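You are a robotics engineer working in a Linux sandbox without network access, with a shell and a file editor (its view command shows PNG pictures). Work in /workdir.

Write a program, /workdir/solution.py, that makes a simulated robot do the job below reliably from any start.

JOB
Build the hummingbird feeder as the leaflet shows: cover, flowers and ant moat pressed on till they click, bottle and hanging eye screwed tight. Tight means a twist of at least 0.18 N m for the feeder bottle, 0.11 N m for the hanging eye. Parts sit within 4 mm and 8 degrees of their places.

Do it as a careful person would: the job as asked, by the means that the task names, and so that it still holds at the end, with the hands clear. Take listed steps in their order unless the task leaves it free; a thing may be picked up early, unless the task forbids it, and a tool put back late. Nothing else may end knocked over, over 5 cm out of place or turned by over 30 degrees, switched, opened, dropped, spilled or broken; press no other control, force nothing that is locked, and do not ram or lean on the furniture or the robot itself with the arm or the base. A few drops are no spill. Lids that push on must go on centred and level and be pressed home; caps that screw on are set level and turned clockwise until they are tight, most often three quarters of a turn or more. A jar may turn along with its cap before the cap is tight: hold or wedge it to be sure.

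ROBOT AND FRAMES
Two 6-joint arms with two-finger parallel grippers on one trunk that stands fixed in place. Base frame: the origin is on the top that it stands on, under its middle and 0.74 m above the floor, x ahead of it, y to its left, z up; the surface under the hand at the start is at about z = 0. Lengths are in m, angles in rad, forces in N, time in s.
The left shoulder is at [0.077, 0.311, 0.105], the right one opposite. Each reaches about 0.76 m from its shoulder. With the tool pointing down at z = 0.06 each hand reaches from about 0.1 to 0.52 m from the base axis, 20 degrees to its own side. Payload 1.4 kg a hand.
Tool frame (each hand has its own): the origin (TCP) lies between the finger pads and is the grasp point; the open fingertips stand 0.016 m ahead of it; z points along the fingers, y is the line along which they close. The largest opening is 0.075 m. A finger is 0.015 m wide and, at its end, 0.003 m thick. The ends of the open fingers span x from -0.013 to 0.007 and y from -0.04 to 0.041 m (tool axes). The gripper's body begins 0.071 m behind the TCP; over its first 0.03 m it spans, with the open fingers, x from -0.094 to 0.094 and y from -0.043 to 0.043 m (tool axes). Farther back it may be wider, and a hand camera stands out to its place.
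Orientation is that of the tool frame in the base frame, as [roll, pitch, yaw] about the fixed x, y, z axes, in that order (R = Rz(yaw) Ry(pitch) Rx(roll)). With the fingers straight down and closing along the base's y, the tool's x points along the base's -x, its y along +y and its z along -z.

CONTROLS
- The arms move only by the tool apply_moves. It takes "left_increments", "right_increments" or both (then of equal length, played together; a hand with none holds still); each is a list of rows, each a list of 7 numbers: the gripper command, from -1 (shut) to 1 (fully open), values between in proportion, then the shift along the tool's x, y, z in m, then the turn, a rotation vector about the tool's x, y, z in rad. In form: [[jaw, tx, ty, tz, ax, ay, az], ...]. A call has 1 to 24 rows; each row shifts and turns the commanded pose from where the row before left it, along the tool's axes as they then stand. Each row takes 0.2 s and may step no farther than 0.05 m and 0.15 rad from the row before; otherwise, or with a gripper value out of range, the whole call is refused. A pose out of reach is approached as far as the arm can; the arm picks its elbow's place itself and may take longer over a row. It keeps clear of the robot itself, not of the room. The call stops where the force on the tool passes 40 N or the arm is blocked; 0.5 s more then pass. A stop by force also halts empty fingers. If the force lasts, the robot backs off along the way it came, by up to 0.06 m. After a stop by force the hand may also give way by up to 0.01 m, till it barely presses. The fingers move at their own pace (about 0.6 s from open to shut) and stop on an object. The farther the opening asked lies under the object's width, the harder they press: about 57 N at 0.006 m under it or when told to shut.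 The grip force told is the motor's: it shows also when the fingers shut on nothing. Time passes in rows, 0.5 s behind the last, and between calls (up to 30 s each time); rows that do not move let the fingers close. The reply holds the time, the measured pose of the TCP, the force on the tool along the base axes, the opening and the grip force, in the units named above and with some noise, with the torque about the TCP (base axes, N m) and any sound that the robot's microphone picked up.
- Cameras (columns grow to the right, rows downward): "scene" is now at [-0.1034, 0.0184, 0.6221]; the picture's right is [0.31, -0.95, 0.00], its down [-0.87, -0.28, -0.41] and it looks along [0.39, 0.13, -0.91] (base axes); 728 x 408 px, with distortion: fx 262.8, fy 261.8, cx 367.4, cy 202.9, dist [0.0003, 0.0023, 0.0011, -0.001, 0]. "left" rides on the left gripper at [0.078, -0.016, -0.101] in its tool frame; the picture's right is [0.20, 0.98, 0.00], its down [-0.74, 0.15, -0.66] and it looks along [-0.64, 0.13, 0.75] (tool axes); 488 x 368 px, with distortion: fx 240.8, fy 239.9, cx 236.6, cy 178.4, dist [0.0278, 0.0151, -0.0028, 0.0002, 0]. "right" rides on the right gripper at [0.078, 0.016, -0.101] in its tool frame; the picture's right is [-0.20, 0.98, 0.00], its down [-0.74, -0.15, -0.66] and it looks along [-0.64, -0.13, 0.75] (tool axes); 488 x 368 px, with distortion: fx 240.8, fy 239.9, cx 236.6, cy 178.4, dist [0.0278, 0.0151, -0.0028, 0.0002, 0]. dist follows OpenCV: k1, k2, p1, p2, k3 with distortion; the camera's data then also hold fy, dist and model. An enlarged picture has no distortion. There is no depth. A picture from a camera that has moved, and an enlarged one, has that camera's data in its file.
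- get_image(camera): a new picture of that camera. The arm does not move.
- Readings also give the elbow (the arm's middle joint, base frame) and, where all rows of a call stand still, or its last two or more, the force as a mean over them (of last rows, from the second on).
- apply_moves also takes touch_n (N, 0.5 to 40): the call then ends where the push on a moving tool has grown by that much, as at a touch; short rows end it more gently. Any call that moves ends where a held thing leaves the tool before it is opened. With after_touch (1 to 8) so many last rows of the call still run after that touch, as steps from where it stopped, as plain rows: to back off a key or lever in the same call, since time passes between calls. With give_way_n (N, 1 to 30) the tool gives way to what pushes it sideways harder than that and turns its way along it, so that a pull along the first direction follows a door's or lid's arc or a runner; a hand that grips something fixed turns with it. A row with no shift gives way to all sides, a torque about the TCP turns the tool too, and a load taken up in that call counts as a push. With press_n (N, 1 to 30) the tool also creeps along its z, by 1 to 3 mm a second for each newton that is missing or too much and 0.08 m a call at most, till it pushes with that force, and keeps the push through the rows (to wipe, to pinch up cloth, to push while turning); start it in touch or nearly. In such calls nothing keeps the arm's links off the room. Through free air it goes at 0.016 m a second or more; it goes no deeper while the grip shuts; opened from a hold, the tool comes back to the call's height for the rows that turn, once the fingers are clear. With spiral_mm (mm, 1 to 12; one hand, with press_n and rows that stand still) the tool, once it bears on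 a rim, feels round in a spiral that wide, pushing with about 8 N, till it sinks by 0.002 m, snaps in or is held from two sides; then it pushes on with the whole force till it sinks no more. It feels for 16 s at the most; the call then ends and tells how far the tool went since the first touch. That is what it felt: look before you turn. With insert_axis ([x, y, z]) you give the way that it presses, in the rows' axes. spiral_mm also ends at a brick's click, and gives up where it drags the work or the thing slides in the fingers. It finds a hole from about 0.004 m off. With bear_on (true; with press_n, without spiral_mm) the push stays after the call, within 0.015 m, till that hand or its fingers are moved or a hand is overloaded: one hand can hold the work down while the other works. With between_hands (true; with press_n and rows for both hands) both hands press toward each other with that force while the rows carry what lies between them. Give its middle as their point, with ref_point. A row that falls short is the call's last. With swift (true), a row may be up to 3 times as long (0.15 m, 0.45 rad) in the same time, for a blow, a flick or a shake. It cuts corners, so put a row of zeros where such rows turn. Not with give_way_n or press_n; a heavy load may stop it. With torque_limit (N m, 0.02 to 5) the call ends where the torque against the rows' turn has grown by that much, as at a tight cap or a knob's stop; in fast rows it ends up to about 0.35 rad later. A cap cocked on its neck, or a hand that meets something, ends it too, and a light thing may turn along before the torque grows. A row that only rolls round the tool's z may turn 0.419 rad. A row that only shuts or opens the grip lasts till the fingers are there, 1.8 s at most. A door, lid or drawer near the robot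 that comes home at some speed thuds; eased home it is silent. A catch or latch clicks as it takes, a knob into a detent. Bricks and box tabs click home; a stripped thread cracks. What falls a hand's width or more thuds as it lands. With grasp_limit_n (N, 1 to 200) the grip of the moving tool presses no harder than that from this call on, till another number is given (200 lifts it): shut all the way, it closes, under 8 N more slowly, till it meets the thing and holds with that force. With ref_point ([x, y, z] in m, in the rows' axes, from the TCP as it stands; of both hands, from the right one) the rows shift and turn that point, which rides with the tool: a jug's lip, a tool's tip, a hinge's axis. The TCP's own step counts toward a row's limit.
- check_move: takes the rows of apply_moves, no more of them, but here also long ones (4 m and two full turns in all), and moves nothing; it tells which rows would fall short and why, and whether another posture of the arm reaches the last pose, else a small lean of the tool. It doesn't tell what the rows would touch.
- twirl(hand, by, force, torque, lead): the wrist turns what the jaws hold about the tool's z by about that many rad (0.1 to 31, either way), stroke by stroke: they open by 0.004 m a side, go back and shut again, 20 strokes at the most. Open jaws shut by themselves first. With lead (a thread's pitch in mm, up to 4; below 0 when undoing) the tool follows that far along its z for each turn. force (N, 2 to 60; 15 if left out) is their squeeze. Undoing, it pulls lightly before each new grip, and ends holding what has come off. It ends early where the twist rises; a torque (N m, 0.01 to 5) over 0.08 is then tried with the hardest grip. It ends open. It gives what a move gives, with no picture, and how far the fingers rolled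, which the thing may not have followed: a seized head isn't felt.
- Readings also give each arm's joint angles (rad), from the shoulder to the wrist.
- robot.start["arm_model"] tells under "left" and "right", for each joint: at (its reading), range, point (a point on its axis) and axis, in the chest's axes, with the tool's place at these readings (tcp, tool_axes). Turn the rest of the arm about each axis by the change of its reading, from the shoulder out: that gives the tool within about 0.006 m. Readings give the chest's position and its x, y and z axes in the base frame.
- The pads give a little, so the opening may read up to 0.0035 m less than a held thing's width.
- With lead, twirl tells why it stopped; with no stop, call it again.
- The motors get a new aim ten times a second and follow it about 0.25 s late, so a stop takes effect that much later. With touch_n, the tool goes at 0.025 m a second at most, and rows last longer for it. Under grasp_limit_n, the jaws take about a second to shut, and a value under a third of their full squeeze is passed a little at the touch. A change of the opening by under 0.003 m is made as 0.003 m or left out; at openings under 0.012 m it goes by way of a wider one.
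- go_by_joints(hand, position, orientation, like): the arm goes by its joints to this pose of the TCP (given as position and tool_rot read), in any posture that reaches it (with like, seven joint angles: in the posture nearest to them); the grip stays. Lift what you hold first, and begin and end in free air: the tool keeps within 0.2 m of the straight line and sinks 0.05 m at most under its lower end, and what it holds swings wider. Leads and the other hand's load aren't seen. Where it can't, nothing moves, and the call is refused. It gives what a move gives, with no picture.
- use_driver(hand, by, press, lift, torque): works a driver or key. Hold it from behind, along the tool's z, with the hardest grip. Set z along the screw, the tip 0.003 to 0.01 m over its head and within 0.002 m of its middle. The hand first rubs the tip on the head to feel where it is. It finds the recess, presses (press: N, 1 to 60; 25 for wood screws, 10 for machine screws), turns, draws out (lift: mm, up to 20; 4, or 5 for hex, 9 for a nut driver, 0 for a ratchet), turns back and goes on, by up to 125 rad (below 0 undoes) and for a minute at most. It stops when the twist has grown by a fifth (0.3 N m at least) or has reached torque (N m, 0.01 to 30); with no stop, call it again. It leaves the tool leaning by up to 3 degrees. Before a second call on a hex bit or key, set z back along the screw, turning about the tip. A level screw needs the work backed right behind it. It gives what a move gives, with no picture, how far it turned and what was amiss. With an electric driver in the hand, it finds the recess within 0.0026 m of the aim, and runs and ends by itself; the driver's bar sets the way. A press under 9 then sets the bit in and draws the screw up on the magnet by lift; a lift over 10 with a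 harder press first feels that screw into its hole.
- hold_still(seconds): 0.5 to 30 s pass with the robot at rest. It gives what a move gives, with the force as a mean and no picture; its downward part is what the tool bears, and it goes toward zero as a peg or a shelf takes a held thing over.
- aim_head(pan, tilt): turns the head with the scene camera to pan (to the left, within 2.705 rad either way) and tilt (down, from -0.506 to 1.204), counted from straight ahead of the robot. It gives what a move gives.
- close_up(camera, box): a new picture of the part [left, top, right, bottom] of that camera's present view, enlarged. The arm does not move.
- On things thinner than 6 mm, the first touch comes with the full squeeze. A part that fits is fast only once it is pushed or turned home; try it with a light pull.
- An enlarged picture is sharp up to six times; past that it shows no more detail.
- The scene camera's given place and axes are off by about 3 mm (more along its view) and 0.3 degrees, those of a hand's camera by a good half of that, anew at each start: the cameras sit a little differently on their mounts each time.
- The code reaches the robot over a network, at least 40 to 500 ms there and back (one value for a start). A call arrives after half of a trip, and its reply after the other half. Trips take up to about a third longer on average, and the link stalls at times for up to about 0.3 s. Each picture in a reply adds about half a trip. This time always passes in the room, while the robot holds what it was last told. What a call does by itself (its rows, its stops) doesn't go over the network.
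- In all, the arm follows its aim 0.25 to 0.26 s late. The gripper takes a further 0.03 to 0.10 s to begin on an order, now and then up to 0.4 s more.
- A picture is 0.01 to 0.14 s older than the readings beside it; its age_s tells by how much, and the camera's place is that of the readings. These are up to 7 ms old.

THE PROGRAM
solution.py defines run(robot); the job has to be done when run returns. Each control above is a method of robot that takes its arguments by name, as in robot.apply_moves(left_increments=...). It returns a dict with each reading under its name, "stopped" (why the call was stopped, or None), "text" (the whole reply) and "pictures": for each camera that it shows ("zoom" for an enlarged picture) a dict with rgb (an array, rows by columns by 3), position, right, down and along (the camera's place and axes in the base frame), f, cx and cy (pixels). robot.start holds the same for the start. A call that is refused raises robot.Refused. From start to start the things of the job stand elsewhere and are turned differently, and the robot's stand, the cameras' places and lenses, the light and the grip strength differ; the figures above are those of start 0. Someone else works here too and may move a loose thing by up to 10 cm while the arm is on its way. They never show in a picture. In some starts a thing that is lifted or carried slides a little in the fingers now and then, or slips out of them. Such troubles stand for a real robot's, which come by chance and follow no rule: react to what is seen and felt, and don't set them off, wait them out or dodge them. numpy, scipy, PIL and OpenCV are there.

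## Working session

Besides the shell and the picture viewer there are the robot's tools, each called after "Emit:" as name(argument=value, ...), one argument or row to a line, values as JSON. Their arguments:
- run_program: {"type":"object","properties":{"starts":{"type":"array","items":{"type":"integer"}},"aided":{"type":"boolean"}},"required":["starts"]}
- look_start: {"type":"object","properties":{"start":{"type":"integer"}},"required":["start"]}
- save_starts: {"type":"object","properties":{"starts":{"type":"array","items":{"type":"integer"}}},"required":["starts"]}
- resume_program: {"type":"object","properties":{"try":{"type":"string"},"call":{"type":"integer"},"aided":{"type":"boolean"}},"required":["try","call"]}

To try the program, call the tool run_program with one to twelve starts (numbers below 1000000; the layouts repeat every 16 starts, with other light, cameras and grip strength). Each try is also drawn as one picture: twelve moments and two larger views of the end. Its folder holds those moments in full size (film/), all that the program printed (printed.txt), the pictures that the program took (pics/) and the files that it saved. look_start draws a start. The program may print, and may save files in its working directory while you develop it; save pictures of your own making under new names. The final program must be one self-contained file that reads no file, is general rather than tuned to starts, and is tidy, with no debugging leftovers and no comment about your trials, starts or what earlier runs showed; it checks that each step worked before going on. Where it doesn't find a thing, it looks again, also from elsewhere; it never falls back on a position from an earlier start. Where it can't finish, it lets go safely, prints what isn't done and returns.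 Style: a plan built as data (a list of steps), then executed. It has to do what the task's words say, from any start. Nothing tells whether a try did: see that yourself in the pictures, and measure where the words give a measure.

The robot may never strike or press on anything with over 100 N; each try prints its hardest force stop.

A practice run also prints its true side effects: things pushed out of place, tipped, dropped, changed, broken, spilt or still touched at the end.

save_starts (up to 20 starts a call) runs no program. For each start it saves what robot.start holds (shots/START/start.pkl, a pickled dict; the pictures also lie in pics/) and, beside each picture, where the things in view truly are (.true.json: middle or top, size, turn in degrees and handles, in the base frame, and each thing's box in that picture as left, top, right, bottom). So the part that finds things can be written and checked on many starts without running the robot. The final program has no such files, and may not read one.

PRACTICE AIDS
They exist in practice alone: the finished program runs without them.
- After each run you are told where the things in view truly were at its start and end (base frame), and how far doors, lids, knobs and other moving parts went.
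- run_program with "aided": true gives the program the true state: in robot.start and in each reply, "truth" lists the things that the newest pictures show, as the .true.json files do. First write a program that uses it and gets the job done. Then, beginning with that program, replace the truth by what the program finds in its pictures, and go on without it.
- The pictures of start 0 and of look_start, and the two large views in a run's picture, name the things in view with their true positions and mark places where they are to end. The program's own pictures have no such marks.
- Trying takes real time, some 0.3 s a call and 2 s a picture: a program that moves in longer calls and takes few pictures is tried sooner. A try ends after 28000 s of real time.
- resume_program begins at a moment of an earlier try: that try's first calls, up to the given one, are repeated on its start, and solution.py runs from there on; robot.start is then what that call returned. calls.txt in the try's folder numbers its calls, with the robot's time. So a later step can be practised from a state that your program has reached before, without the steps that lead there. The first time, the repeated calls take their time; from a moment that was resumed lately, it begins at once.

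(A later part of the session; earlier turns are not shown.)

```bash
cd /workdir && cat src/i_hands.py src/j_fit.py
```

```text
from h_setup import *  # BUILD


# --------------------------------------------------------------------------------------
# Handling: choosing a hold, picking up, passing from arm to arm by way of the table, letting go
# --------------------------------------------------------------------------------------

SLANTS = [*np.arange(-0.2, 0.95, 0.1), 1.1, 1.3, 1.5, 2.5, -0.5, -0.8, -1.1, -1.4, -2.42]
HOVER = 15 * MM
JAW_MARGIN = 16 * MM
RELAY_COST = 1.0
FULL_SQUEEZE, SOFT_SQUEEZE = 200, 3  # newtons


@dataclass
class Hold:
    """A grip with the hand's pose in the part's frame."""
    grip: Grip
    slant: float
    hand: np.ndarray

    def turned(self, angle):
        return Hold(self.grip, self.slant, spin(angle) @ self.hand)

    @property
    def opening(self):
        return min(WIDEST, self.grip.width * MM + JAW_MARGIN)

    @property
    def makeshift(self):
        """Whether it will only do for picking up a part that has fallen over."""
        return self.grip.depth < 3 or not -0.3 < self.slant < 1.0


def over(hand, height):
    """A hand's pose raised within the plane of its fingers."""
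    up = unit(UP - hand[:3, 1] * hand[2, 1])
    return pose(up * height / up[2]) @ hand


@lru_cache
def holds_for(name):
    return [Hold(grip, slant, grip.hand(turn, slant))
            for grip in KINDS[name].grips for turn in grip.headings for slant in SLANTS]


class Handling(Survey):
    def overhang(self, thing, T, hands):
        """How far a thing at a pose stands up above the fingertips."""
        return thing.bulk(T)[:, 3].max() - hands[..., 2, 3] - FINGERTIP * hands[..., 2, 2]

    def efforts(self, arm, thing, T, at_seat=False, holds=None):
        """For each hold (rows) and each of its like turns (columns), how awkward it is with the thing at a pose."""
        holds, turns = holds or holds_for(thing.name), thing.kind.turns(at_seat)
        hands = T @ np.array([spin(turn) for turn in turns]) @ np.array([[hold.hand] for hold in holds])
        above = hands.copy()
        above[..., 2, 3] += np.maximum(self.overhang(thing, T, hands), thing.kind.entry * MM) + HOVER
        postures, offset = arm.solve(hands), arm.reading - arm.posture
        spare = np.minimum(leeway(postures + offset), leeway(arm.solve(above) + offset))
        hosts = [other for other in self.things if other.found and other is not thing and not at_seat
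                 and distances(np.r_[apply(T, thing.kind.shape.centre)[:2], 0, 0][None], other.bulk()) < 0]
        cylinders = self.obstacles(arm, [thing, *hosts])
        surrounds = (norm(cylinders[:, :2] - T[:2, 3]) < 5 * MM) & (cylinders[:, 3] > thing.bulk(T)[0, 3]) & at_seat
        cylinders = np.vstack([cylinders[~surrounds], self.furniture(), *[host.posts() for host in hosts]])
        cylinders = cylinders[(cylinders[:, 3] > thing.bottom(T) + 1.5 * MM) | (not hosts)]
        room, widths = np.zeros(spare.shape), np.array([[hold.opening] for hold in holds])
        for width in np.unique(widths):
            some = (spare > 0.05) & (widths == width)
            if some.any():
                room[some] = self.clearance(arm, postures[some], width, cylinders, floor=-0.02)
                fingers = carried(hands[some], hand_spheres(arm, width))
                room[some] *= (fingers[..., 2] - fingers[..., 3]).min(1) > min(thing.bottom(T), 0.04) - MM
                if self.other(arm).steadying:
                    room[some] = np.minimum(room[some], self.hands_apart(arm, hands[some], width))
        room = np.minimum(room, (hands @ arm.camera.nominal)[..., 2, 3] - LOW_THINGS - 0.022)
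        reach = norm(hands[..., :2, 3] - arm.base[:2, 3])
        effort = (0.06 / np.maximum(spare, 0.01) + 4 * MM / np.maximum(room, MM) - room.clip(max=0) / MM
                  + 2 * reach ** 2 + 4 * (1 + hands[..., 2, 2]) + 0.05 * postures[..., 5] ** 2)
        effort += sum(3 * np.exp(-norm(postures - mishap) ** 2) for mishap in arm.mishaps)
        effort += np.array([[hold.grip.handicap * at_seat] for hold in holds])
        return effort + NO_WAY * (2 * (spare <= 0.05) + (room <= 2 * MM))

    def transfer(self, thing, origins, targets, turns=None):
        """The cost, arm and hold of the easiest carry, given each arm's efforts at its two ends."""
        total = np.array([origin + target.min(1, keepdims=True) for origin, target in zip(origins, targets)])
        arm, hold, turn = np.unravel_index(total.argmin(), total.shape)
        return total.min(), self.arms[arm], holds_for(thing.name)[hold].turned((thing.kind.turns() if turns is None else turns)[turn])

    def free_spots(self, thing, count):
        """Poses on the bare table between the arms at which a thing may be set down."""
        dish, spots = self.all("dish")[0], []
        jig = apply(dish.pose, np.vstack([around(4, np.pi / 4) * 0.085, around(4) * 0.06]))
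        cylinders = np.vstack([self.obstacles(self.arms[0], [thing]), self.furniture(), jig[:, [0, 1, 2, 2]] * [1, 1, 0, 0] + [0, 0, 0.045, 0]]
                              + [[*other.home[:2], 0.06, 0] for other in self.things if other.kind.rest and other.found])
        stance = pose(turn=thing.pose) if lean(thing.pose) > 45 * DEG else np.eye(4)
        if lean(stance) > 120 * DEG:  # upside down, it is first laid on its side
            stance = pose(turn=[102 * DEG, 0, 0])
        stance = raised(stance, -thing.bottom(stance))
        footprint = thing.bulk(stance)[:, [0, 1, 3, 2]] * [1, 1, 0, 1]
        for x, y, turn in self.random.uniform([0.08, -0.2, -np.pi], [0.45, 0.25, np.pi], (3000, 3)):
            T = pose([x, y, 0]) @ spin(turn)
            if distances(carried(T, footprint), cylinders) > 0.012:
                spots.append(T @ stance)
            if len(spots) == count:
                break
        return spots

    def next_carry(self, thing, goal):
        """The cost, arm and hold with which to carry a thing to its seat; also a spot where it
        has to be set down and taken anew, if that is the easier way."""
        origins = [self.efforts(arm, thing, thing.pose) for arm in self.arms]
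        targets = [self.efforts(arm, thing, goal, at_seat=True) for arm in self.arms]
        ways = [(*self.transfer(thing, origins, targets), None)]
        top_heavy = thing.kind.rest and not thing.kind.soft
        for spot in self.free_spots(thing, 60) if ways[0][0] > (NO_WAY if top_heavy else 2 + RELAY_COST) else []:
            between = [self.efforts(arm, thing, spot) for arm in self.arms]
            cost, arm, hold = self.transfer(thing, origins, between)
            ways.append((cost + self.transfer(thing, between, targets)[0] + RELAY_COST, arm, hold, spot))
        return min(ways, key=lambda way: way[0])

    def open_jaws(self, arm, opening):
        arm.jaw = opening
        self.play(arm, [arm.aim] * 2)
        if arm.gentle:
            self.play(arm, [arm.aim], grasp_limit_n=FULL_SQUEEZE)
            arm.gentle = False

    def squeeze(self, arm, force):
        """Shut the fingers and wait until they rest."""
        arm.jaw, arm.gentle = 0.0, force < FULL_SQUEEZE
        for _ in range(6 if arm.gentle else 1):
            before = arm.opening
            self.play(arm, [arm.aim] * 2, grasp_limit_n=force)
            if before - arm.opening < 0.5 * MM:
                break

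    def ease_to(self, arm, aim, step):
        count = int(np.abs(aim - arm.aim).max() / step) + 2
        self.play(arm, [*np.linspace(arm.aim, aim, count)[1:], aim, aim])

    def relax(self, arm):
        """Take all strain off the joints where they stand."""
        for _ in range(3):
            if np.abs(arm.strain).max() > 0.6:
                self.ease_to(arm, arm.reading + arm.droop_and_friction(arm.reading)[0], 0.03)

    def make_way(self, arm, place):
        """Take the other arm away from a place where this one is going."""
        other = self.other(arm)
        if not other.steadying:
            self.park(other, 1.4 if other.name == "right" and place[1] < -0.05 else LOOKOUTS[0][0][self.arms.index(other)])

    def align(self, arm, frame, measure, weights, tries):
        """Bring the hand or its load to a goal, which measure() finds anew after each move."""
        for attempt in range(tries + 1):
            goal = measure()
            error = gap(frame.pose, goal)
            DEV.note("  align", error[:3] / MM, error[3:] / DEG, weights @ error)  # DEV
            if np.abs(weights @ error).max() < 1.1 + 0.15 * attempt or attempt == tries:
                return error
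            self.trim(arm, frame, goal, weights)

    def locate(self, arm, thing):
        thing.found = self.look_around(arm.camera, thing)
        if not (thing.found or not thing.fitted and self.recognise(arm.camera, thing, thing.centre, 30 * MM, True)):
            thing.found = thing.fitted
            raise Failure(f"the {thing.name} is not where it was")
        return thing.pose

    def grip_pose(self, arm, thing, hold):
        """Look where the hand has to go for a hold on a thing that it has come close to."""
        hand = self.locate(arm, thing) @ hold.hand
        step = gap(arm.hand.pose, hand)
        if norm(step[3:]) > 20 * DEG or norm(step[:2]) > 12 * MM + 0.4 * abs(step[2]):
            raise Failure(f"the {thing.name} does not lie as it did")
        return hand

    def take_hold(self, arm, thing, hold):
        self.make_way(arm, thing.centre)
        height = max(0.0, self.overhang(thing, thing.pose, thing.pose @ hold.hand)) + HOVER
        arm.jaw = hold.opening
        arm.mishaps.append(arm.solve(thing.pose @ hold.hand))
        self.travel(arm, arm.solve(over(thing.pose @ hold.hand, height)))
        for across in (2.2, 1.0, 1.0):
            self.align(arm, arm.hand, lambda: over(self.grip_pose(arm, thing, hold), height),
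                       np.diag(1 / deviations(across, 8, 2.5, 3)), 3)
            self.straight(arm, raised(thing.pose @ hold.hand, 0.5 * MM))
            if gap(thing.pose @ hold.hand, arm.hand.pose)[2] < 5 * MM:
                self.close_on(arm, thing, hold)
                arm.mishaps.pop()
                return
            self.straight(arm, over(arm.hand.pose, HOVER))
        raise Failure(f"the fingers do not get down around the {thing.name}")

    def close_on(self, arm, thing, hold):
        self.align(arm, arm.hand, lambda: self.grip_pose(arm, thing, hold),
                   np.diag(1 / deviations(1.2, 1.0 + hold.grip.depth / 12, 1.2, 2 if thing.kind.folds else 6)), 3)
        self.squeeze(arm, SOFT_SQUEEZE if thing.kind.soft else FULL_SQUEEZE)
        DEV.note("gripped", thing.name, arm.opening / MM, hold.grip.width)  # DEV
        if not (-10 if thing.kind.soft else -4) < arm.opening / MM - hold.grip.width < 3:
            raise Failure(f"the fingers did not close on the {thing.name}")
        thing.attach(arm.hand)
        thing.loosen(deviations(0.7, 0.5, 1.2, 1.5))
        arm.load, arm.hold = thing, hold
        if thing.kind.soft:
            across, share = thing.local[1, :3], 1 - (arm.opening / MM + 0.7) / hold.grip.width
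            thing.squashed = ring_shape(pose(turn=np.eye(3) - share * np.outer(across, across)))

    def pick(self, arm, thing, hold):
        self.take_hold(arm, thing, hold)
        thing.fastened = False
        self.straight(arm, raised(arm.hand.pose, max(thing.kind.entry * MM + HOVER, 0.025)), 4 * MM, free=False)
        self.check_load(arm)

    def feels_load(self, arm):
        return arm.opening > 0.3 * arm.hold.grip.width * MM

    def check_load(self, arm):
        """See how the load lies in the fingers."""
        if not self.feels_load(arm):
            raise Failure(f"the {arm.load.name} has slipped from the fingers")
        if not self.look_around(arm.camera, arm.load):
            raise Failure(f"the {arm.load.name} cannot be made out in the fingers")

    def release(self, arm, host=None, opening=None):
        """Open the fingers; the load stays on its host, or on the table."""
        self.relax(arm)
        thing, arm.load = arm.load, None
        thing.squashed = None
        thing.attach(host)
        thing.loosen(deviations(0.7, 1.5, 1.5, 1.5))
        self.open_jaws(arm, min(WIDEST, opening or arm.opening + 12 * MM))

    def withdraw(self, arm, thing):
        height = self.overhang(thing, thing.pose, arm.hand.pose) + HOVER
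        if height > 0:
            self.straight(arm, raised(arm.hand.pose, height))

    def get_clear(self, arm):
        """Open an empty hand and raise it over the things around it."""
        if arm.jaw < arm.opening + MM:
            self.open_jaws(arm, min(WIDEST, arm.opening + 8 * MM))
        tips = apply(arm.hand.pose, UP * FINGERTIP)
        cylinders = np.vstack([thing.bulk() for thing in self.things])
        top = cylinders[norm(cylinders[:, :2] - tips[:2]) < cylinders[:, 2] + 0.04, 3].max(initial=LOW_THINGS)
        if tips[2] < top + HOVER / 2:
            self.straight(arm, raised(arm.hand.pose, top + HOVER - tips[2]))

    def set_down(self, arm, spot):
        thing = arm.load
        self.make_way(arm, spot[:3, 3])
        self.travel(arm, arm.solve(raised(spot, HOVER + 10 * MM) @ inv(thing.local)))
        self.look_around(arm.camera, thing)
        self.straight(arm, raised(spot, -3 * MM) @ inv(thing.local), 4 * MM, free=False)
        self.release(arm)
        thing.place(None, pose([*thing.pose[:2, 3], spot[2, 3]], spin(heading(thing.pose @ inv(spot))) @ spot),
                    AS_FALLEN / 3 if lean(spot) > 0.1 else deviations(3, 0.5, 0.3, 3))
        self.withdraw(arm, thing)
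        self.locate(arm, thing)

    def easiest(self, arm, poses, at_seat=False):
        """Of some poses for the load as it is held, and their like turns, the cost, pose and turn of the easiest."""
        thing = arm.load
        efforts = np.array([self.efforts(arm, thing, T, at_seat, [Hold(arm.hold.grip, 0, inv(thing.local))])[0] for T in poses])
        best, turn = np.unravel_index(efforts.argmin(), efforts.shape)
        return efforts.min(), poses[best], spin(thing.kind.turns(at_seat)[turn])

    def put_aside(self, arm):
        """Set the load down on the bare table."""
        spots = self.free_spots(arm.load, 40)
        cost, spot, turn = self.easiest(arm, spots) if spots else (NO_WAY, None, None)
        if cost >= NO_WAY:
            raise Failure(f"there is no room to set the {arm.load.name} down")
        self.straight(arm, raised(arm.hand.pose, HOVER), free=False)
        self.set_down(arm, spot @ turn)
from i_hands import *  # BUILD


# --------------------------------------------------------------------------------------
# Fitting: entering a seat, pressing home, screwing tight
# --------------------------------------------------------------------------------------

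@dataclass
class Seat:
    """Where a part belongs, in the frame of the part that takes it."""
    host: Thing
    local: np.ndarray
    landmarks: tuple = ()

    @property
    def pose(self):
        return self.host.pose @ self.local

    def goal(self, thing):
        """Where the hand lets the thing go: a soft one is only put into the seat's mouth."""
        return raised(self.pose, (thing.kind.entry + 4) * MM * thing.kind.soft)

    def nearest(self, thing):
        """The seated pose that is turned most nearly as the thing is now."""
        turn = heading(inv(self.pose) @ thing.pose)
        return self.pose @ spin(turn - wrap(turn, 2 * np.pi / thing.kind.folds) if thing.kind.keyed else turn)

    def offset(self, thing):
        """How far the thing is from being seated, in the seat's axes."""
        return gap(np.eye(4), inv(self.nearest(thing)) @ thing.pose)

    def contains(self, thing, depth=2 * MM):
        """Whether the thing has gone into the seat's mouth by that depth at least."""
        offset = self.offset(thing)
        return norm(offset[:2]) < 4.5 * MM and norm(offset[3:]) < 25 * DEG and -5 * MM < offset[2] < thing.kind.entry * MM - depth

    def bears(self, thing):
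        """Whether the thing sits in its place."""
        offset = self.offset(thing)
        return norm(offset[:3]) < 3.2 * MM and norm(offset[3:]) < 7 * DEG


class Fitting(Handling):
    def present(self, arm, seat):
        """Carry the load to a place above its seat."""
        thing = arm.load
        cost, _, turn = self.easiest(arm, [seat.goal(thing)], at_seat=True)
        if cost > NO_WAY + 10:
            raise Failure(f"the {arm.name} hand cannot bring the {thing.name} to its place")
        self.make_way(arm, seat.pose[:3, 3])
        self.travel(arm, arm.solve(raised(seat.pose @ turn, thing.kind.entry * MM + HOVER) @ inv(thing.local)))

    def find_seat(self, arm, seat):
        for _ in range(3):
            if any([self.look(arm.camera, thing) for thing in (*seat.landmarks, seat.host)]):
                return
            arm.loosen(3 * arm.STRAY)
        if not self.look_around(arm.camera, seat.host):
            raise Failure(f"the {seat.host.name} cannot be seen")

    def measure(self, arm, seat):
        """Look at the load and its seat; returns the load's offset from being seated."""
        self.check_load(arm)
        self.find_seat(arm, seat)
        DEV.note("  offset", seat.offset(arm.load)[:3] / MM, seat.offset(arm.load)[3:] / DEG)  # DEV
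        return seat.offset(arm.load)

    def hover(self, arm, seat, height, tolerance, tries):
        """Line the load up at a height from which the shoulder alone swings it into the seat's mouth."""
        thing = arm.load
        swing = arm.jacobian(thing.pose[:3, 3])[:, 1]
        swing /= swing[2]

        def goal():
            self.measure(arm, seat)
            return nudge(seat.nearest(thing) @ pose(UP * thing.kind.entry * MM), swing * height)

        self.align(arm, thing, goal, (np.eye(6) - np.outer(swing - np.eye(6)[2], np.eye(6)[2])) / tolerance[:, None], tries)

    def dip(self, arm, seat, depth):
        """Swing the load down by the shoulder alone, to a depth below the seat's mouth."""
        thing = arm.load
        drop = seat.offset(thing)[2] - thing.kind.entry * MM + depth
        step = -np.eye(6)[1] * drop / arm.jacobian(thing.pose[:3, 3])[2, 1]
        self.follow(arm, arm.reading + np.outer([0.5, 1], step), free=False)

    def enter(self, arm, seat):
        """Bring the load into the mouth of its seat."""
        mouth = arm.load.kind.entry * MM
        for attempt in range(8):
            height = self.measure(arm, seat)[2]
            if seat.contains(arm.load):
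                return
            if height < mouth - 2 * MM:
                self.straight(arm, raised(arm.hand.pose, mouth + 3.5 * MM - height), free=False)
            self.lower(arm, seat, mouth + 3.5 * MM)
            self.hover(arm, seat, 3.2 * MM, deviations(0.4 if attempt else 0.6, 2, 0.9, 1.3 if arm.load.kind.keyed else 8), 3)
            self.dip(arm, seat, 4.5 * MM)
        raise Failure(f"the {arm.load.name} did not enter its seat")

    def lower(self, arm, seat, height):
        """Move the load straight to a height over its seated pose."""
        thing = arm.load
        self.straight(arm, seat.nearest(thing) @ pose(UP * height) @ inv(thing.local), 3 * MM, free=False)

    def push(self, arm, force, point):
        """Bear straight down on a point with a force."""
        J = arm.jacobian(point)
        sinking = np.linalg.solve(J, [0, 0, -1, 0, 0, 0])
        droop, friction = arm.droop_and_friction(arm.reading)
        self.ease_to(arm, arm.reading + droop + np.clip(sinking, -1, 1) * friction - J[2] * force / STIFFNESS, 0.015)

    def press(self, arm, snaps):
        """Push on the load harder and harder until so many joints have snapped; tells whether they have."""
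        for force in (6, 14, 21, 27, 32, 36):
            if self.snaps < snaps:
                self.push(arm, force, arm.load.pose[:3, 3])
                DEV.note("  pushed", force, arm.force, self.snaps)  # DEV
        self.relax(arm)
        return self.snaps >= snaps
```

```bash
cd /workdir && cat src/k_screw.py src/l_plan.py
```

```text
from j_fit import *  # BUILD


# --------------------------------------------------------------------------------------
# Screwing
# --------------------------------------------------------------------------------------

BEARING_DOWN = 7.0  # newtons, while turning
SIDE_GRIP = Grip((0, 0, 21), 50, 5, 0)
STAND_OFF = pose([0, 0, -42 * MM])


class Screwing(Fitting):
    def orbit(self, seat, hand, angles, pitch=0.0):
        """The poses of a hand that goes round the axis of a seat, along a thread."""
        axis = seat.pose
        return np.array([axis @ pose(UP * pitch * a / (2 * np.pi), UP * a) @ inv(axis) @ hand for a in angles])

    def scope(self, arm, seat, hand, way):
        """How far a hand can go round a seat, anticlockwise (1) or clockwise (-1)."""
        angles = np.arange(0, 4.4, 0.05)
        hands = self.orbit(seat, hand, way * angles)
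        spare, room = leeway(arm.solve(hands) + arm.reading - arm.posture), self.hands_apart(arm, hands, 43 * MM)
        fine = (spare > min(0.1, spare[0] - 0.005)) & (room > min(3 * MM, room[0] - MM))
        return angles[np.cumprod(fine) > 0][-1]

    def turn(self, arm, seat, start, angles, **options):
        """Turn the hand clockwise through angles, counted from its starting pose, while it bears down."""
        hands = self.orbit(seat, start, [angles[0] + 0.05, *angles], arm.load.kind.pitch * MM)
        readings, aims = arm.readings_for(arm.solve(hands)), []
        for before, reading in zip(readings, readings[1:]):
            droop, friction = arm.droop_and_friction(reading)
            J = joint_motions(link_frames(arm.carrier, arm.true_joints(reading)), seat.pose[:3, 3])
            strain = np.clip(10 * unit(reading - before), -1, 1)
            aims.append(reading + droop + strain * friction - J[2] * BEARING_DOWN / STIFFNESS)
        return self.play(arm, aims, **options)

    def stroke(self, arm, seat, twist):
        """Turn the load as far as the arm can: briskly while the thread has far to go, and then
        bit by bit. Tells whether it has become tight."""
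        thing = arm.load
        self.push(arm, BEARING_DOWN - 2, seat.pose[:3, 3])
        free_run = (self.measure(arm, seat)[2] / MM - 1.0) / thing.kind.pitch * 2 * np.pi
        start = arm.hand.pose
        scope = self.scope(arm, seat, start, -1)
        DEV.note("stroke", scope, free_run)  # DEV
        if min(scope, free_run) > 0.2:
            self.turn(arm, seat, start, -np.arange(0.1, min(scope, free_run) + 0.01, 0.1), torque_limit=0.4)
        for _ in range(120):
            turned = wrap(heading(start @ inv(arm.hand.pose)) - 2) + 2
            if turned > scope - 0.08 and arm.moment[2] < twist / 2:
                break
            self.turn(arm, seat, start, [-turned - (np.clip(arm.moment[2], 0.2, twist - 0.1) + 0.45) / STIFFNESS[5]])
            DEV.note("  turned", turned * 1000, arm.moment * 100, arm.force, seat.offset(thing)[:3] / MM, self.other(arm).moment[2], level=1)  # DEV
            if arm.moment[2] > twist:
                return True
        return False

    def regrip(self, arm, seat):
        """Let go, swing back as far as the arm can, and take hold again."""
        thing, slant = arm.load, arm.hold.slant
        holds = [hold.turned(turn) for hold in holds_for(thing.name) if hold.slant == slant and hold.grip.depth > 3
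                 for turn in thing.kind.turns()]
        self.release(arm, seat.host, max(hold.opening for hold in holds) - 4 * MM)
        start = arm.hand.pose
        angles = np.array([wrap(heading(thing.pose @ hold.hand @ inv(start)) - 2) + 2 for hold in holds])
        best = np.where(angles < self.scope(arm, seat, start, 1) + 0.03, angles, -9).argmax()
        hands = self.orbit(seat, thing.pose @ holds[best].hand, np.linspace(-angles[best], 0, int(abs(angles[best]) / 0.12) + 2))
        self.follow(arm, arm.readings_for(arm.solve(hands)))
        self.find_seat(arm, seat)
        self.close_on(arm, thing, holds[best])

    def screw(self, arm, seat, twist):
        """Turn the load until it resists with a twist (N m)."""
        for _ in range(50):
            if self.stroke(arm, seat, twist):
                return
            self.regrip(arm, seat)
        raise Failure(f"the {arm.load.name} does not get tight")

    def steady(self, arm, thing):
        """Hold a fitted part from the side, so that it cannot turn along."""
        x, y, _ = thing.centre - arm.base[:3, 3]
        hand = SIDE_GRIP.hand(np.arctan2(y, x) - 0.3 * np.sign(arm.base[1, 3]), np.pi / 2)
        arm.jaw = WIDEST
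        self.travel(arm, arm.solve(pose(thing.pose[:3, 3]) @ hand @ STAND_OFF))
        arm.steadying = True
        arm.loosen(2 * arm.STRAY)
        self.align(arm, arm.hand, lambda: pose(self.locate(arm, thing)[:3, 3]) @ hand @ STAND_OFF,
                   np.diag(1 / deviations(3, 3, 2, 3)), 3)
        self.straight(arm, pose(thing.pose[:3, 3]) @ hand)
        self.align(arm, arm.hand, lambda: pose(self.locate(arm, thing)[:3, 3]) @ hand,
                   np.diag(1 / deviations(1, 1.5, 0.8, 4)), 3)
        self.squeeze(arm, FULL_SQUEEZE)
        self.relax(arm)
        DEV.note("steadied", arm.opening / MM, arm.force)  # DEV
        if abs(arm.opening / MM - SIDE_GRIP.width) > 4:
            raise Failure(f"the fingers did not close on the {thing.name}")

    def stop_steadying(self, arm):
        if arm.steadying:
            self.relax(arm)
            self.open_jaws(arm, WIDEST)
            arm.steadying = False
            self.straight(arm, arm.hand.pose @ STAND_OFF)
from k_screw import *  # BUILD


# --------------------------------------------------------------------------------------
# Carrying out a step of the leaflet
# --------------------------------------------------------------------------------------

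ATTEMPTS = 8


class Assembly(Screwing):
    snaps_due = 0  # how many snap joints the fitted parts have
    seat = None  # the one being worked on

    def let_down(self, arm, seat, step):
        """For a part that simply rests in its seat."""
        self.enter(arm, seat)
        self.lower(arm, seat, -2 * MM)
        for force in (5, 10):
            if self.measure(arm, seat)[2] > 1.5 * MM:
                self.push(arm, force, arm.load.pose[:3, 3])

    def drop_in(self, arm, seat, step):
        """For a part whose seat lies deeper than the fingers can follow."""
        mouth = arm.load.kind.entry * MM
        self.measure(arm, seat)
        self.lower(arm, seat, mouth + 3 * MM)
        self.hover(arm, seat, 3 * MM, deviations(0.4, 1.5, 0.9, 8), 5)
        self.dip(arm, seat, 0.0)

    def snap_on(self, arm, seat, step):
        self.enter(arm, seat)
        self.lower(arm, seat, 0.0)
        self.measure(arm, seat)
        if not self.press(arm, self.snaps_due + 1):
            raise Failure(f"the {arm.load.name} did not click")

    def screw_in(self, arm, seat, step):
        self.enter(arm, seat)
        self.screw(arm, seat, step.twist)
        if self.snaps < self.snaps_due and not self.press(arm, self.snaps_due):
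            raise Failure(f"the {seat.host.name} has come loose")

    def pair_off(self, name, seats):
        """The part and seat to begin with, if each part is to go where it gets most easily."""
        things = [thing for thing in self.all(name) if thing.found and not thing.fitted]
        if not things:
            raise Failure(f"no {name} can be found")
        origins = [[self.efforts(arm, thing, thing.pose) for arm in self.arms] for thing in things]
        targets = [[self.efforts(arm, things[0], seat.goal(things[0]), True) for arm in self.arms] for seat in seats]
        costs = np.array([[self.transfer(things[0], origin, target)[0] for target in targets] for origin in origins])
        order = min(itertools.permutations(range(len(seats)), len(things)),
                    key=lambda order: costs[range(len(things)), order].clip(0, 3 + RELAY_COST).sum())
        first = costs[range(len(things)), order].argmin()
        return things[first], seats[order[first]]

    def fetch(self, thing, seat):
        """Get a part into a hand that can fit it; returns that arm."""
        for _ in range(4):
            cost, arm, hold, spot = self.next_carry(thing, seat.goal(thing))
            DEV.note("CARRY", thing.name, cost, arm.name, hold.slant, spot is not None)  # DEV
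            if cost >= NO_WAY + 15:
                break
            self.pick(arm, thing, hold)
            if spot is None:
                return arm
            self.set_down(arm, spot)
        raise Failure(f"neither hand can bring the {thing.name} to its place")

    def retake(self, thing):
        """Take hold of a part that is in its seat but not yet home; returns the arm."""
        efforts = [self.efforts(arm, thing, thing.pose, True) for arm in self.arms]
        cost, arm, hold = self.transfer(thing, efforts, efforts, thing.kind.turns(at_seat=True))
        if cost >= NO_WAY:
            raise Failure(f"neither hand can get at the {thing.name}")
        self.take_hold(arm, thing, hold)
        return arm

    def stand_in(self, arm, seat):
        """Leave the load standing in the mouth of its seat."""
        thing = arm.load
        self.approach(arm, seat)
        self.enter(arm, seat)
        self.lower(arm, seat, 3 * MM)
        self.release(arm, seat.host, arm.hold.opening)
        self.withdraw(arm, thing)

    def approach(self, arm, seat):
        offset = seat.offset(arm.load)
        if norm(offset[:2]) > 8 * MM or norm(offset[3:]) > 25 * DEG or offset[2] > arm.load.kind.entry * MM + 2 * HOVER:
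            self.present(arm, seat)

    def inspect(self, arm, seat):
        """Let the load go and look how it sits."""
        thing = arm.load
        self.release(arm, seat.host, arm.hold.opening)
        self.stop_steadying(self.other(arm))
        self.withdraw(arm, thing)
        if thing.kind.soft:
            thing.place(seat.host, seat.local, deviations(0.5, 2, 3, 1))
        self.find_seat(arm, seat)
        self.locate(arm, thing)
        DEV.note("off", thing.name, seat.offset(thing)[:3] / MM, seat.offset(thing)[3:] / DEG, self.snaps)  # DEV

    def install(self, thing, seat, step):
        arm = next((arm for arm in self.arms if arm.load is thing), None)
        if not arm and thing.spread_from(None)[2, 2] > (3 * MM) ** 2:
            self.hunt(thing)
        if not thing.found:
            raise Failure(f"the {thing.name} cannot be found")
        if arm or not (seat.bears(thing) and (thing.fastened or step.method in (Assembly.let_down, Assembly.drop_in))):
            arm = arm or (self.retake(thing) if seat.contains(thing) else self.fetch(thing, seat))
            if thing.kind.pitch and arm.hold.makeshift:
                self.stand_in(arm, seat)
                arm = self.retake(thing)
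            if step.steadied:
                self.steady(self.other(arm), seat.host)
            self.approach(arm, seat)
            step.method(self, arm, seat, step)
            thing.fastened = True
            self.inspect(arm, seat)
        if not seat.bears(thing):
            raise Failure(f"the {thing.name} does not sit in its place")
        thing.attach(seat.host)
        thing.fitted, self.snaps_due = True, max(self.snaps, self.snaps_due)
        for arm in self.arms:
            arm.mishaps.clear()

    def trace_fall(self, arm, seat):
        """Look for a load that has slipped out: in its seat, and then straight below."""
        thing = arm.load
        self.release(arm, None, arm.hold.opening)
        T, entry = thing.pose, thing.kind.entry
        if norm(seat.offset(thing)[:2]) < 8 * MM:
            thing.place(seat.host, inv(seat.host.pose) @ raised(seat.nearest(thing), entry * MM / 4), deviations(1, entry / 4, 3, 4))
        else:
            at_home = norm((thing.centre - thing.home)[:2]) < 20 * MM
            thing.place(None, raised(T, thing.kind.rest * MM * at_home - thing.bottom(T)), deviations(2, 2, 3, 8))
        self.get_clear(arm)
        with suppress(Failure):
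            self.locate(arm, thing)

    def let_go(self, arm, seat):
        """Leave the load where it is safe: in its seat if it has got that far, else on the table."""
        thing = arm.load
        if seat.contains(thing):
            self.release(arm, seat.host, arm.hold.opening)
            self.withdraw(arm, thing)
        else:
            self.put_aside(arm)

    def recover(self, seat, afresh):
        """After a failure, bring the hands into the clear and find what is missing. A hand keeps its
        load, unless the part is to be taken afresh."""
        for arm in self.arms:
            self.relax(arm)
            self.stop_steadying(arm)
        dropped = False
        for arm in self.arms:
            if arm.load:
                self.squeeze(arm, SOFT_SQUEEZE if arm.gentle else FULL_SQUEEZE)
                if not self.feels_load(arm):
                    self.trace_fall(arm, seat)
                    dropped = True
                elif not self.look_around(arm.camera, arm.load) or afresh:
                    self.let_go(arm, seat)
            else:
                self.get_clear(arm)
        if self.missing():
            self.survey(after_fall=dropped or afresh)
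        for thing in self.missing():
            self.hunt(thing)

    def carry_out(self, step):
        host = self.all(step.host)[0]
        landmarks = tuple(thing for thing in self.things if thing.name == step.landmarks)
        seats, failures = [Seat(host, place, landmarks) for place in step.places], 0
        thing, self.seat = None, seats[0]
        while seats:
            try:
                if failures:
                    self.recover(self.seat, afresh=failures % 2 == 0)
                if not (thing and thing.found and not thing.fitted):
                    thing, self.seat = self.pair_off(step.part, seats)
                self.install(thing, self.seat, step)
                seats, failures = [seat for seat in seats if seat is not self.seat], 0
                DEV.checkpoint(self, f"{step.part}{len(seats)}")  # DEV
            except Failure as failure:
                failures += 1
                DEV.failed(self, failure)  # DEV
                if failures == ATTEMPTS:
                    raise

    def finish(self):
        """Let go of everything and take the hands away."""
        for arm in self.arms:
            with suppress(Failure):
                self.stop_steadying(arm)
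        for arm in self.arms:
            with suppress(Failure):
                if arm.load and self.feels_load(arm):
                    self.let_go(arm, self.seat)
            with suppress(Failure):
                if arm.load:
                    self.release(arm)
                self.get_clear(arm)
                self.stand_aside(arm)


# --------------------------------------------------------------------------------------
# The plan
# --------------------------------------------------------------------------------------

@dataclass
class Step:
    """Parts of one kind go to their places on a host. twist: the reading (N m) at which a thread is
    tight; it includes the friction of the wrist and of a rubbing collar. steadied: the other hand
    holds the host meanwhile. landmarks: parts that show where a hidden host is."""
    part: str
    host: str
    places: list
    method: object
    twist: float = 0.0
    steadied: bool = False
    landmarks: str = ""


def places(height, radius=0.0, count=1, phase=0.0):
    """Poses spaced evenly round a host's axis; lengths in millimetres."""
    return [spin(phase + 2 * np.pi * k / count) @ pose([radius * MM, 0, height * MM]) for k in range(count)]


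PLAN = [
    Step("valve", "dish", places(4), Assembly.let_down),
    Step("perch", "dish", places(11.8, 62.7, 4), Assembly.let_down),
    Step("cover", "dish", places(22.4, phase=3 * DEG), Assembly.snap_on, landmarks="perch"),
    Step("flower", "cover", places(2.6, 42, 4, np.pi / 4), Assembly.snap_on),
    Step("ring", "cover", places(10.2), Assembly.drop_in),
    Step("bottle", "cover", places(13), Assembly.screw_in, twist=0.45),
    Step("moat", "bottle", places(98.4), Assembly.snap_on),
    Step("eye", "moat", places(23), Assembly.screw_in, twist=0.53, steadied=True),
]


def run(robot):
    robot = DEV.begin(robot)  # DEV
    assembly, remaining = Assembly(robot), list(PLAN)
    try:
        assembly.prepare()
        DEV.checkpoint(assembly, "cal")  # DEV
        while remaining:
            assembly.carry_out(remaining[0])
            remaining.pop(0)
    except (Failure, robot.Refused) as failure:
        print(f"Stopped: {failure}. Not done: {', '.join(step.part for step in remaining)}.")
    else:
        print("The feeder is built.")
    assembly.finish()
```

```bash
cd /workdir && cat solution.py tmp/sol_full.py dev/drops.py dev/build.py dev/lg.sh dev/ed.py; wc -l dev/dev.py
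```

```text
import sys;sys.path.insert(0,'/workdir/dev')
from drops import *
DEV.maxfails=7
CASES={
 38:(['cover','ring','bottle'],[('bottle','lift',0.9)]),
 42:(['cover','ring','bottle'],[('bottle','carry',0.45)]),
 43:(['cover','ring'],[('ring','lift',0.9),('ring','carry',0.75)]),
 37:(['cover','ring'],[('ring','carry',0.45)]),
 39:(['valve','cover','ring'],[('valve','carry',0.8),('cover','carry',0.5)]),
 34:(['valve','cover','ring'],[('valve','seat',0.2),('cover','seat',0.2)]),
 35:(['cover','flower'],[('flower','lift',0.9),('flower','seat',0.2)]),
 36:(['cover','flower'],[('flower','carry',0.45)]),
 41:(['cover','flower'],[('flower','carry',0.75)]),
 44:(['perch'],[('perch','seat',0.2),('perch','carry',0.7)]),
 45:(['cover','bottle','moat'],[('moat','carry',0.5)]),
 46:(['cover','bottle','moat','eye'],[('eye','lift',0.9)]),
}
def run(robot): practise(robot,*CASES[start_number()])
import sys;sys.path.insert(0,'/workdir/dev')
from dev import *
from l_plan import *
DEV.maxfails=4
"""Test harness: lets a carried part fall on purpose, to practise the recovery."""
from dev import *
import l_plan
from l_plan import *
class Clumsy(Assembly):
    drops=();phase=None
    def pick(s,*a):
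        s.phase='lift'
        try: super().pick(*a)
        finally: s.phase=None
    def present(s,*a):
        s.phase='carry'
        try: super().present(*a)
        finally: s.phase=None
    def lower(s,*a):
        s.phase='seat'
        try: super().lower(*a)
        finally: s.phase=None
    def play(s,arm,aims,**o):
        if s.drops and arm.load and len(aims)>3 and s.drops[0][:2]==(arm.load.name,s.phase):
            k=max(2,int(len(aims)*s.drops[0][2]));DEV.say('DROP',s.drops.pop(0))
            super().play(arm,aims[:k-1]);arm.jaw=min(WIDEST,arm.hold.grip.width*MM+7*MM)
            super().play(arm,[aims[k-1]]*3);DEV.say('from',arm.load.centre/MM);arm.jaw=0.0;super().play(arm,[aims[k-1]]);arm.lose_aim();return True
        return super().play(arm,aims,**o)
def start_number(): return int(re.search(r'start(\d+)',os.getcwd()).group(1))
def practise(robot,parts,drops,w=None):
    if w is None:
        w=Clumsy(DEV.begin(robot));w.prepare();DEV.checkpoint(w,'cal')
    w.drops=list(drops)
    for step in PLAN:
        n=parts.count(step.part)
        if n:
            step=Step(**{**step.__dict__,'places':step.places[:4],'landmarks':step.landmarks if parts.count('perch')==4 else ''})
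            try: w.carry_out(step);DEV.say('done',step.part)
            except Failure as f:
                DEV.say('GAVE UP',step.part);break
    w.finish()
import glob,re,sys
parts=[]
for f in sorted(glob.glob('/workdir/src/?_*.py')):
    parts.append('\n'.join(l for l in open(f).read().split('\n') if not l.rstrip().endswith(('# BUILD','# DEV'))).strip('\n'))
s='\n\n\n'.join(parts)+'\n'
open(sys.argv[1] if len(sys.argv)>1 else '/workdir/solution.py','w').write(s);compile(s,'solution.py','exec');assert 'DEV' not in s.replace('deviations','');print(s.count('\n'),'lines')
#!/bin/bash
# lg.sh run from to [extra filter]
awk -v a=$2 -v b=$3 '$1>=a && $1<=b' /workdir/runs/$1/log.txt | grep -v -E "follow|trim|route|CHECKPOINT|stops so far: [0-9]+, the hardest at [0-9]+ N$|${4:- at (left|right) \[}" | sed -E 's/^ *([0-9]+) +[0-9.]+ /\1 /; s/ strain.*//' | cut -c1-${W:-150}
def sub(file,*pairs):
    p='/workdir/'+file;s=open(p).read()
    for a,b in zip(pairs[::2],pairs[1::2]):
        if isinstance(a,tuple):
            i=s.index(a[0]);j=s.index(a[1],i+1) if a[1] else len(s);s=s[:i]+b+s[j:]
        else:
            assert s.count(a)>=1,('missing',a);s=s.replace(a,b)
    open(p,'w').write(s)
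80 dev/dev.py
```

```bash
cd /workdir && cat dev/dev.py; ls runs/033_start42/fits | sed -n 1,200p | tr '\n' ' ' | cut -c1-3000
```

```text
"""Development hooks (not part of the final program)."""
import sys,os,pickle,builtins,time,re
os.environ.setdefault('OMP_NUM_THREADS','1')
sys.path[:0]=['/workdir/src','/workdir/dev','/workdir']
import numpy as np,cv2
from c_vision import *
def fmt(v):
    if isinstance(v,(float,np.floating)): return f'{v:.2f}'
    if isinstance(v,np.ndarray): return '['+' '.join(f'{x:.1f}' for x in v.ravel())+']'
    return str(v)
def overlay(P,items,blockers=(),s=1.5,gain=1.0):
    im=cv2.resize(np.clip(P.rgb[:,:,::-1]*gain,0,255).astype(np.uint8),None,fx=s,fy=s,interpolation=cv2.INTER_CUBIC)
    for i,(sh,T) in enumerate(items):
        e=P.visible_edges(sh,T,[x for j,x in enumerate(items) if j!=i]+list(blockers),4)
        px=(P.project(apply(T,e.points))+0.5)*s-0.5
        for p,l in zip(px,e.outer): cv2.circle(im,(int(p[0]*16),int(p[1]*16)),10,(0,255,255) if l else (255,255,0),-1,cv2.LINE_AA,4)
    return im
KNOWN=re.compile(r'^(time_s|(left|right)_|chest|head pan|(left|right) joints allow)')
class Spy:
    def __init__(s,robot,dev): s._r=robot;s._d=dev;s.start=robot.start;s.Refused=robot.Refused
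    def __getattr__(s,name):
        def f(**k):
            r=getattr(s._r,name)(**k);d=s._d;d.n+=1
            if 'time_s' in r:d.t=r['time_s']
            if r.get('truth'): d.truth=r['truth']
            pickle.dump((d.n,name,k,{a:b for a,b in r.items() if a!='pictures'}),d.calls)
            if name not in('close_up','get_image'):
                x=[l for l in r['text'].split('\n') if l and not KNOWN.match(l) and not l.startswith('truth')]
                if x or r['stopped']: d.note('!!',name,r['stopped'],' | '.join(x)[:400])
            return r
        return f
class Dev:
    n=0;t=0;truth=None;log=None
    def begin(s,robot):
        s.log=open('log.txt','w',buffering=1);s.calls=open('calls.pkl','wb',buffering=0);os.makedirs('fits',exist_ok=True);s.t0=time.time();s.n=0
        s.truth=s.truth0=robot.start.get('truth');return Spy(robot,s)
    def note(s,*a,level=0):
        line=f'{s.n:4d} {s.t:6.1f} '+'.'*level+' '.join(fmt(v) for v in a)
        print(line,file=s.log)
    def say(s,*a): s.note(*a);print(' '.join(fmt(v) for v in a))
    def looked(s,w,P,cam,thing,expected,fit,surprise):
        g=gap(expected,fit.pose)
        s.note('look',cam.name,thing.name,'sup',fit.support,fit.count,'sur',round(surprise),'d',g[:3]/MM,g[3:]/DEG,'at',thing.local[:3,3]/MM,lean(thing.pose)/DEG,level=1)
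        if s.log:
            bl=w.blockers(cam,thing)
            cv2.imwrite(f'fits/{s.n:04d}_{thing.name}.jpg',overlay(P,[(thing.shape,fit.pose)],bl))
            back=inv(cam.pose)
            pickle.dump(dict(png=cv2.imencode('.png',P.rgb)[1],f=P.f,middle=P.middle,cam=cam.name,campose=cam.pose,name=thing.name,expected=expected,fit=fit.pose,support=fit.support,held=any(a.load is thing for a in w.arms),
                others=[(o.name,back@o.pose) for o in w.things if o.found and o is not thing],hands=[(a.opening,back@a.hand.pose) for a in w.arms]),open(f'fits/{s.n:04d}_{thing.name}.pkl','wb'))
    def missed(s,P,cam,thing,place):
        if s.log:
            cv2.imwrite(f'fits/{s.n:04d}_miss{thing.name}.jpg',P.rgb[:,:,::-1])
            pickle.dump(dict(png=cv2.imencode('.png',P.rgb)[1],f=P.f,middle=P.middle,cam=cam.name,campose=cam.pose,name=thing.name,place=place),open(f'fits/{s.n:04d}_miss{thing.name}.pk','wb'))
    def played(s,w,arm,reply): s.note('  at',arm.name,arm.hand.pose[:3,3]/MM,'F',arm.force,'M',arm.moment*100,'w',arm.opening/MM,'strain',arm.strain,level=2)
    def shot(s,w,cam,T,r,tag):
        P=w.snap(cam,T+around(8)@cam.pose[:3,:3].T*r);cv2.imwrite(f'fits/{s.n:04d}_{tag}.png',P.rgb[:,:,::-1])
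    def failed(s,w,f):
        s.say('FAILURE',f);s.checkpoint(w,f'fail{s.n}')
        for c in ['scene']+[a.name for a in w.arms if a.hand.pose[2,3]<0.3]:
            r=w.robot.get_image(camera=c);cv2.imwrite(f'fits/{s.n:04d}_fail_{c}.jpg',np.asarray(r['pictures'][c]['rgb'],np.uint8)[:,:,::-1])
        s.fails=getattr(s,'fails',0)+1
        if s.fails>=getattr(s,'maxfails',99): raise SystemExit('too many failures')
    def checkpoint(s,w,tag):
        d={k:v for k,v in w.__dict__.items() if k!='robot'};pickle.dump((s.n,d),open(f'cp_{tag}.pkl','wb'));s.note('CHECKPOINT',tag,'call',s.n)
    def resume(s,cls,robot,file):
        n,d=pickle.load(open(file,'rb'));w=cls.__new__(cls);w.__dict__.update(d);w.robot=robot;s.n=n;[t.__dict__.setdefault("squashed",None) for t in w.things];[a.__dict__.setdefault(k,v) for a in w.arms for k,v in dict(steadying=False,gentle=False,mishaps=[]).items()];[t.__dict__.setdefault("fastened",False) for t in w.things];return w
DEV=builtins.DEV=Dev()
def calls(run):
    f=open(f'{run}/calls.pkl','rb');C={}
    while True:
        try: n,name,k,r=pickle.load(f)
        except Exception: return C
        C[n]=(name,k,r)
def loadfit(f):
    from b_parts import KINDS,gripper_shape,BOARD
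    d=pickle.load(open(f,'rb'));d['P']=Picture(dict(rgb=cv2.imdecode(d['png'],1),f=d['f'],cx=d['middle'][0]+.5,cy=d['middle'][1]+.5))
    d['block']=[(KINDS[n].shape,T) for n,T in d['others']]+[(gripper_shape(round(o,4)),T) for o,T in d['hands']];d['T']=d['fit'];d['file']=f
    W=d['campose']@d['fit']
    if d['name'] in('flower','eye','bottle') and W[2,3]<0.011: d['block'].append((BOARD,inv(d['campose'])@pose([*W[:2,3],0])))
    return d
0015_dish.jpg 0015_dish.pkl 0016_cover.jpg 0016_cover.pkl 0022_cover.jpg 0022_cover.pkl 0023_dish.jpg 0023_dish.pkl 0036_moat.jpg 0036_moat.pkl 0037_valve.jpg 0037_valve.pkl 0038_bottle.jpg 0038_bottle.pkl 0039_perch.jpg 0039_perch.pkl 0040_perch.jpg 0040_perch.pkl 0041_perch.jpg 0041_perch.pkl 0042_perch.jpg 0042_perch.pkl 0043_flower.jpg 0043_flower.pkl 0044_flower.jpg 0044_flower.pkl 0045_flower.jpg 0045_flower.pkl 0046_flower.jpg 0046_flower.pkl 0047_ring.jpg 0047_ring.pkl 0048_eye.jpg 0048_eye.pkl 0051_cover.jpg 0051_cover.pkl 0055_cover.jpg 0055_cover.pkl 0058_cover.jpg 0058_cover.pkl 0062_cover.jpg 0062_cover.pkl 0066_dish.jpg 0066_dish.pkl 0069_dish.jpg 0069_dish.pkl 0074_dish.jpg 0074_dish.pkl 0078_dish.jpg 0078_dish.pkl 0082_dish.jpg 0082_dish.pkl 0085_dish.jpg 0085_dish.pkl 0089_cover.jpg 0089_cover.pkl 0092_cover.jpg 0092_cover.pkl 0098_cover.jpg 0098_cover.pkl 0100_cover.jpg 0100_cover.pkl 0102_cover.jpg 0102_cover.pkl 0105_cover.jpg 0105_cover.pkl 0108_cover.jpg 0108_cover.pkl 0109_dish.jpg 0109_dish.pkl 0111_cover.jpg 0111_cover.pkl 0112_dish.jpg 0112_dish.pkl 0115_cover.jpg 0115_cover.pkl 0116_dish.jpg 0116_dish.pkl 0118_cover.jpg 0118_cover.pkl 0119_dish.jpg 0119_dish.pkl 0121_cover.jpg 0121_cover.pkl 0122_dish.jpg 0122_dish.pkl 0129_dish.jpg 0129_dish.pkl 0130_cover.jpg 0130_cover.pkl 0132_ring.jpg 0132_ring.pkl 0134_ring.jpg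 0134_ring.pkl 0136_ring.jpg 0136_ring.pkl 0140_ring.jpg 0140_ring.pkl 0142_ring.jpg 0142_ring.pkl 0143_cover.jpg 0143_cover.pkl 0145_ring.jpg 0145_ring.pkl 0146_cover.jpg 0146_cover.pkl 0151_cover.jpg 0151_cover.pkl 0152_ring.jpg 0152_ring.pkl 0154_bottle.jpg 0154_bottle.pkl 0156_bottle.jpg 0156_bottle.pkl 0159_bottle.jpg 0159_bottle.pkl 0163_fail_scene.jpg 0164_fail_left.jpg 0165_fail_right.jpg 0170_bottle.jpg 0170_bottle.pkl 0171_bottle.jpg 0171_bottle.pkl 0172_bottle.jpg 0172_bottle.pkl 0175_bottle.jpg 0175_bottle.pkl 0176_bottle.jpg 0176_bottle.pkl 0177_bottle.jpg 0177_bottle.pkl 0178_missbottle.jpg 0178_missbottle.pk 0179_fail_scene.jpg 0180_fail_left.jpg 0181_fail_right.jpg 0189_eye.jpg 0189_eye.pkl 0190_flower.jpg 0190_flower.pkl 0191_flower.jpg 0191_flower.pkl 0192_flower.jpg 0192_flower.pkl 0193_flower.jpg 0193_flower.pkl 0194_perch.jpg 0194_perch.pkl 0195_perch.jpg 0195_perch.pkl 0196_perch.jpg 0196_perch.pkl 0197_perch.jpg 0197_perch.pkl 0198_valve.jpg 0198_valve.pkl 0199_moat.jpg 0199_moat.pkl 0200_dish.jpg 0200_dish.pkl 0213_missbottle.jpg 0213_missbottle.pk 0214_missbottle.jpg 0214_missbottle.pk 0215_missbottle.jpg 0215_missbottle.pk 0216_missbottle.jpg 0216_missbottle.pk 0217_missbottle.jpg 0217_missbottle.pk 0218_missbottle.jpg 0218_missbottle.pk 0219_missbottle.jpg 0219_missbottle.pk 0220_misseye.jpg 0220_misseye.pk 0221_misseye.jpg 0221_misseye.pk 0222_misseye.jpg 0222_misseye.pk 0223_misseye.jpg 0223_misseye.pk 0224_misseye.jpg 0224_misseye.pk 0225_misseye.jpg 0225_misseye.pk 0226_misseye.jpg 0226_misseye.pk 0239_bottle.jpg 0239_bottle.pkl 0240_misseye.jpg 0240_misseye.pk 0241_misseye.jpg
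```

View /workdir/runs/033_start42/fits/0179_fail_scene.jpg

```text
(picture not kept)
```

```bash
cd /workdir && grep -n -E "DROP|FAILURE|CARRY|from " runs/033_start43/log.txt | cut -c1-140; echo; grep -n -E "DROP|FAILURE|CARRY|from " runs/033_start37/log.txt | cut -c1-140
```

```text
124:  96  199.0 CARRY cover 1.55 left 0.10 False
200: 134  267.2 CARRY ring 1.42 left 0.10 False
218: 142  282.3 DROP ('ring', 'lift', 0.9)
221: 144  286.8 from [283.9 353.0 53.3]
223: 145  289.8 FAILURE the left arm was stopped on its way
231: 154  298.4 CARRY ring 1.45 left 0.10 False
257: 166  315.9 DROP ('ring', 'carry', 0.75)
260: 168  321.7 from [243.1 162.8 74.4]
262: 169  324.7 FAILURE the left arm was stopped on its way
304: 233  408.0 CARRY ring 3.03 right 0.70 False
313: 238  415.9 FAILURE the ring does not lie as it did
333: 256  435.0 CARRY ring 5.09 right -1.10 True
341: 261  466.0 FAILURE the ring does not lie as it did
348: 268  478.8 CARRY ring 7.11 right 1.50 True
357: 274  489.0 FAILURE the ring is not where it was
423: 380  621.4 CARRY ring 4.05 right 0.70 False
430: 384  631.5 FAILURE the ring does not lie as it did
441: 394  646.7 CARRY ring 5.74 left 1.30 True
482: 413  695.3 FAILURE the ring does not lie as it did

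124:  96  204.4 CARRY cover 1.72 left 0.20 False
136: 103  221.6 FAILURE the cover is not where it was
165: 142  259.4 CARRY cover 1.90 left 0.00 False
237: 178  348.7 CARRY ring 1.65 left 0.10 False
255: 187  369.1 DROP ('ring', 'carry', 0.45)
258: 189  374.2 from [351.1 220.0 79.1]
260: 190  377.3 FAILURE the left arm was stopped on its way
269: 200  387.9 CARRY ring 1.57 left 0.10 False
278: 205  393.2 FAILURE the ring does not lie as it did
285: 212  407.0 CARRY ring 2.71 left -0.50 False
294: 218  415.6 FAILURE the ring is not where it was
319: 255  442.9 CARRY ring 4.33 left -0.10 False
335: 264  478.0 FAILURE the ring does not lie as it did
342: 271  491.6 CARRY ring 5.79 left 0.80 False
350: 276  504.9 FAILURE the ring does not lie as it did
355: 282  514.5 CARRY ring 5.10 left 0.60 False
363: 287  523.8 FAILURE the ring is not where it was
```

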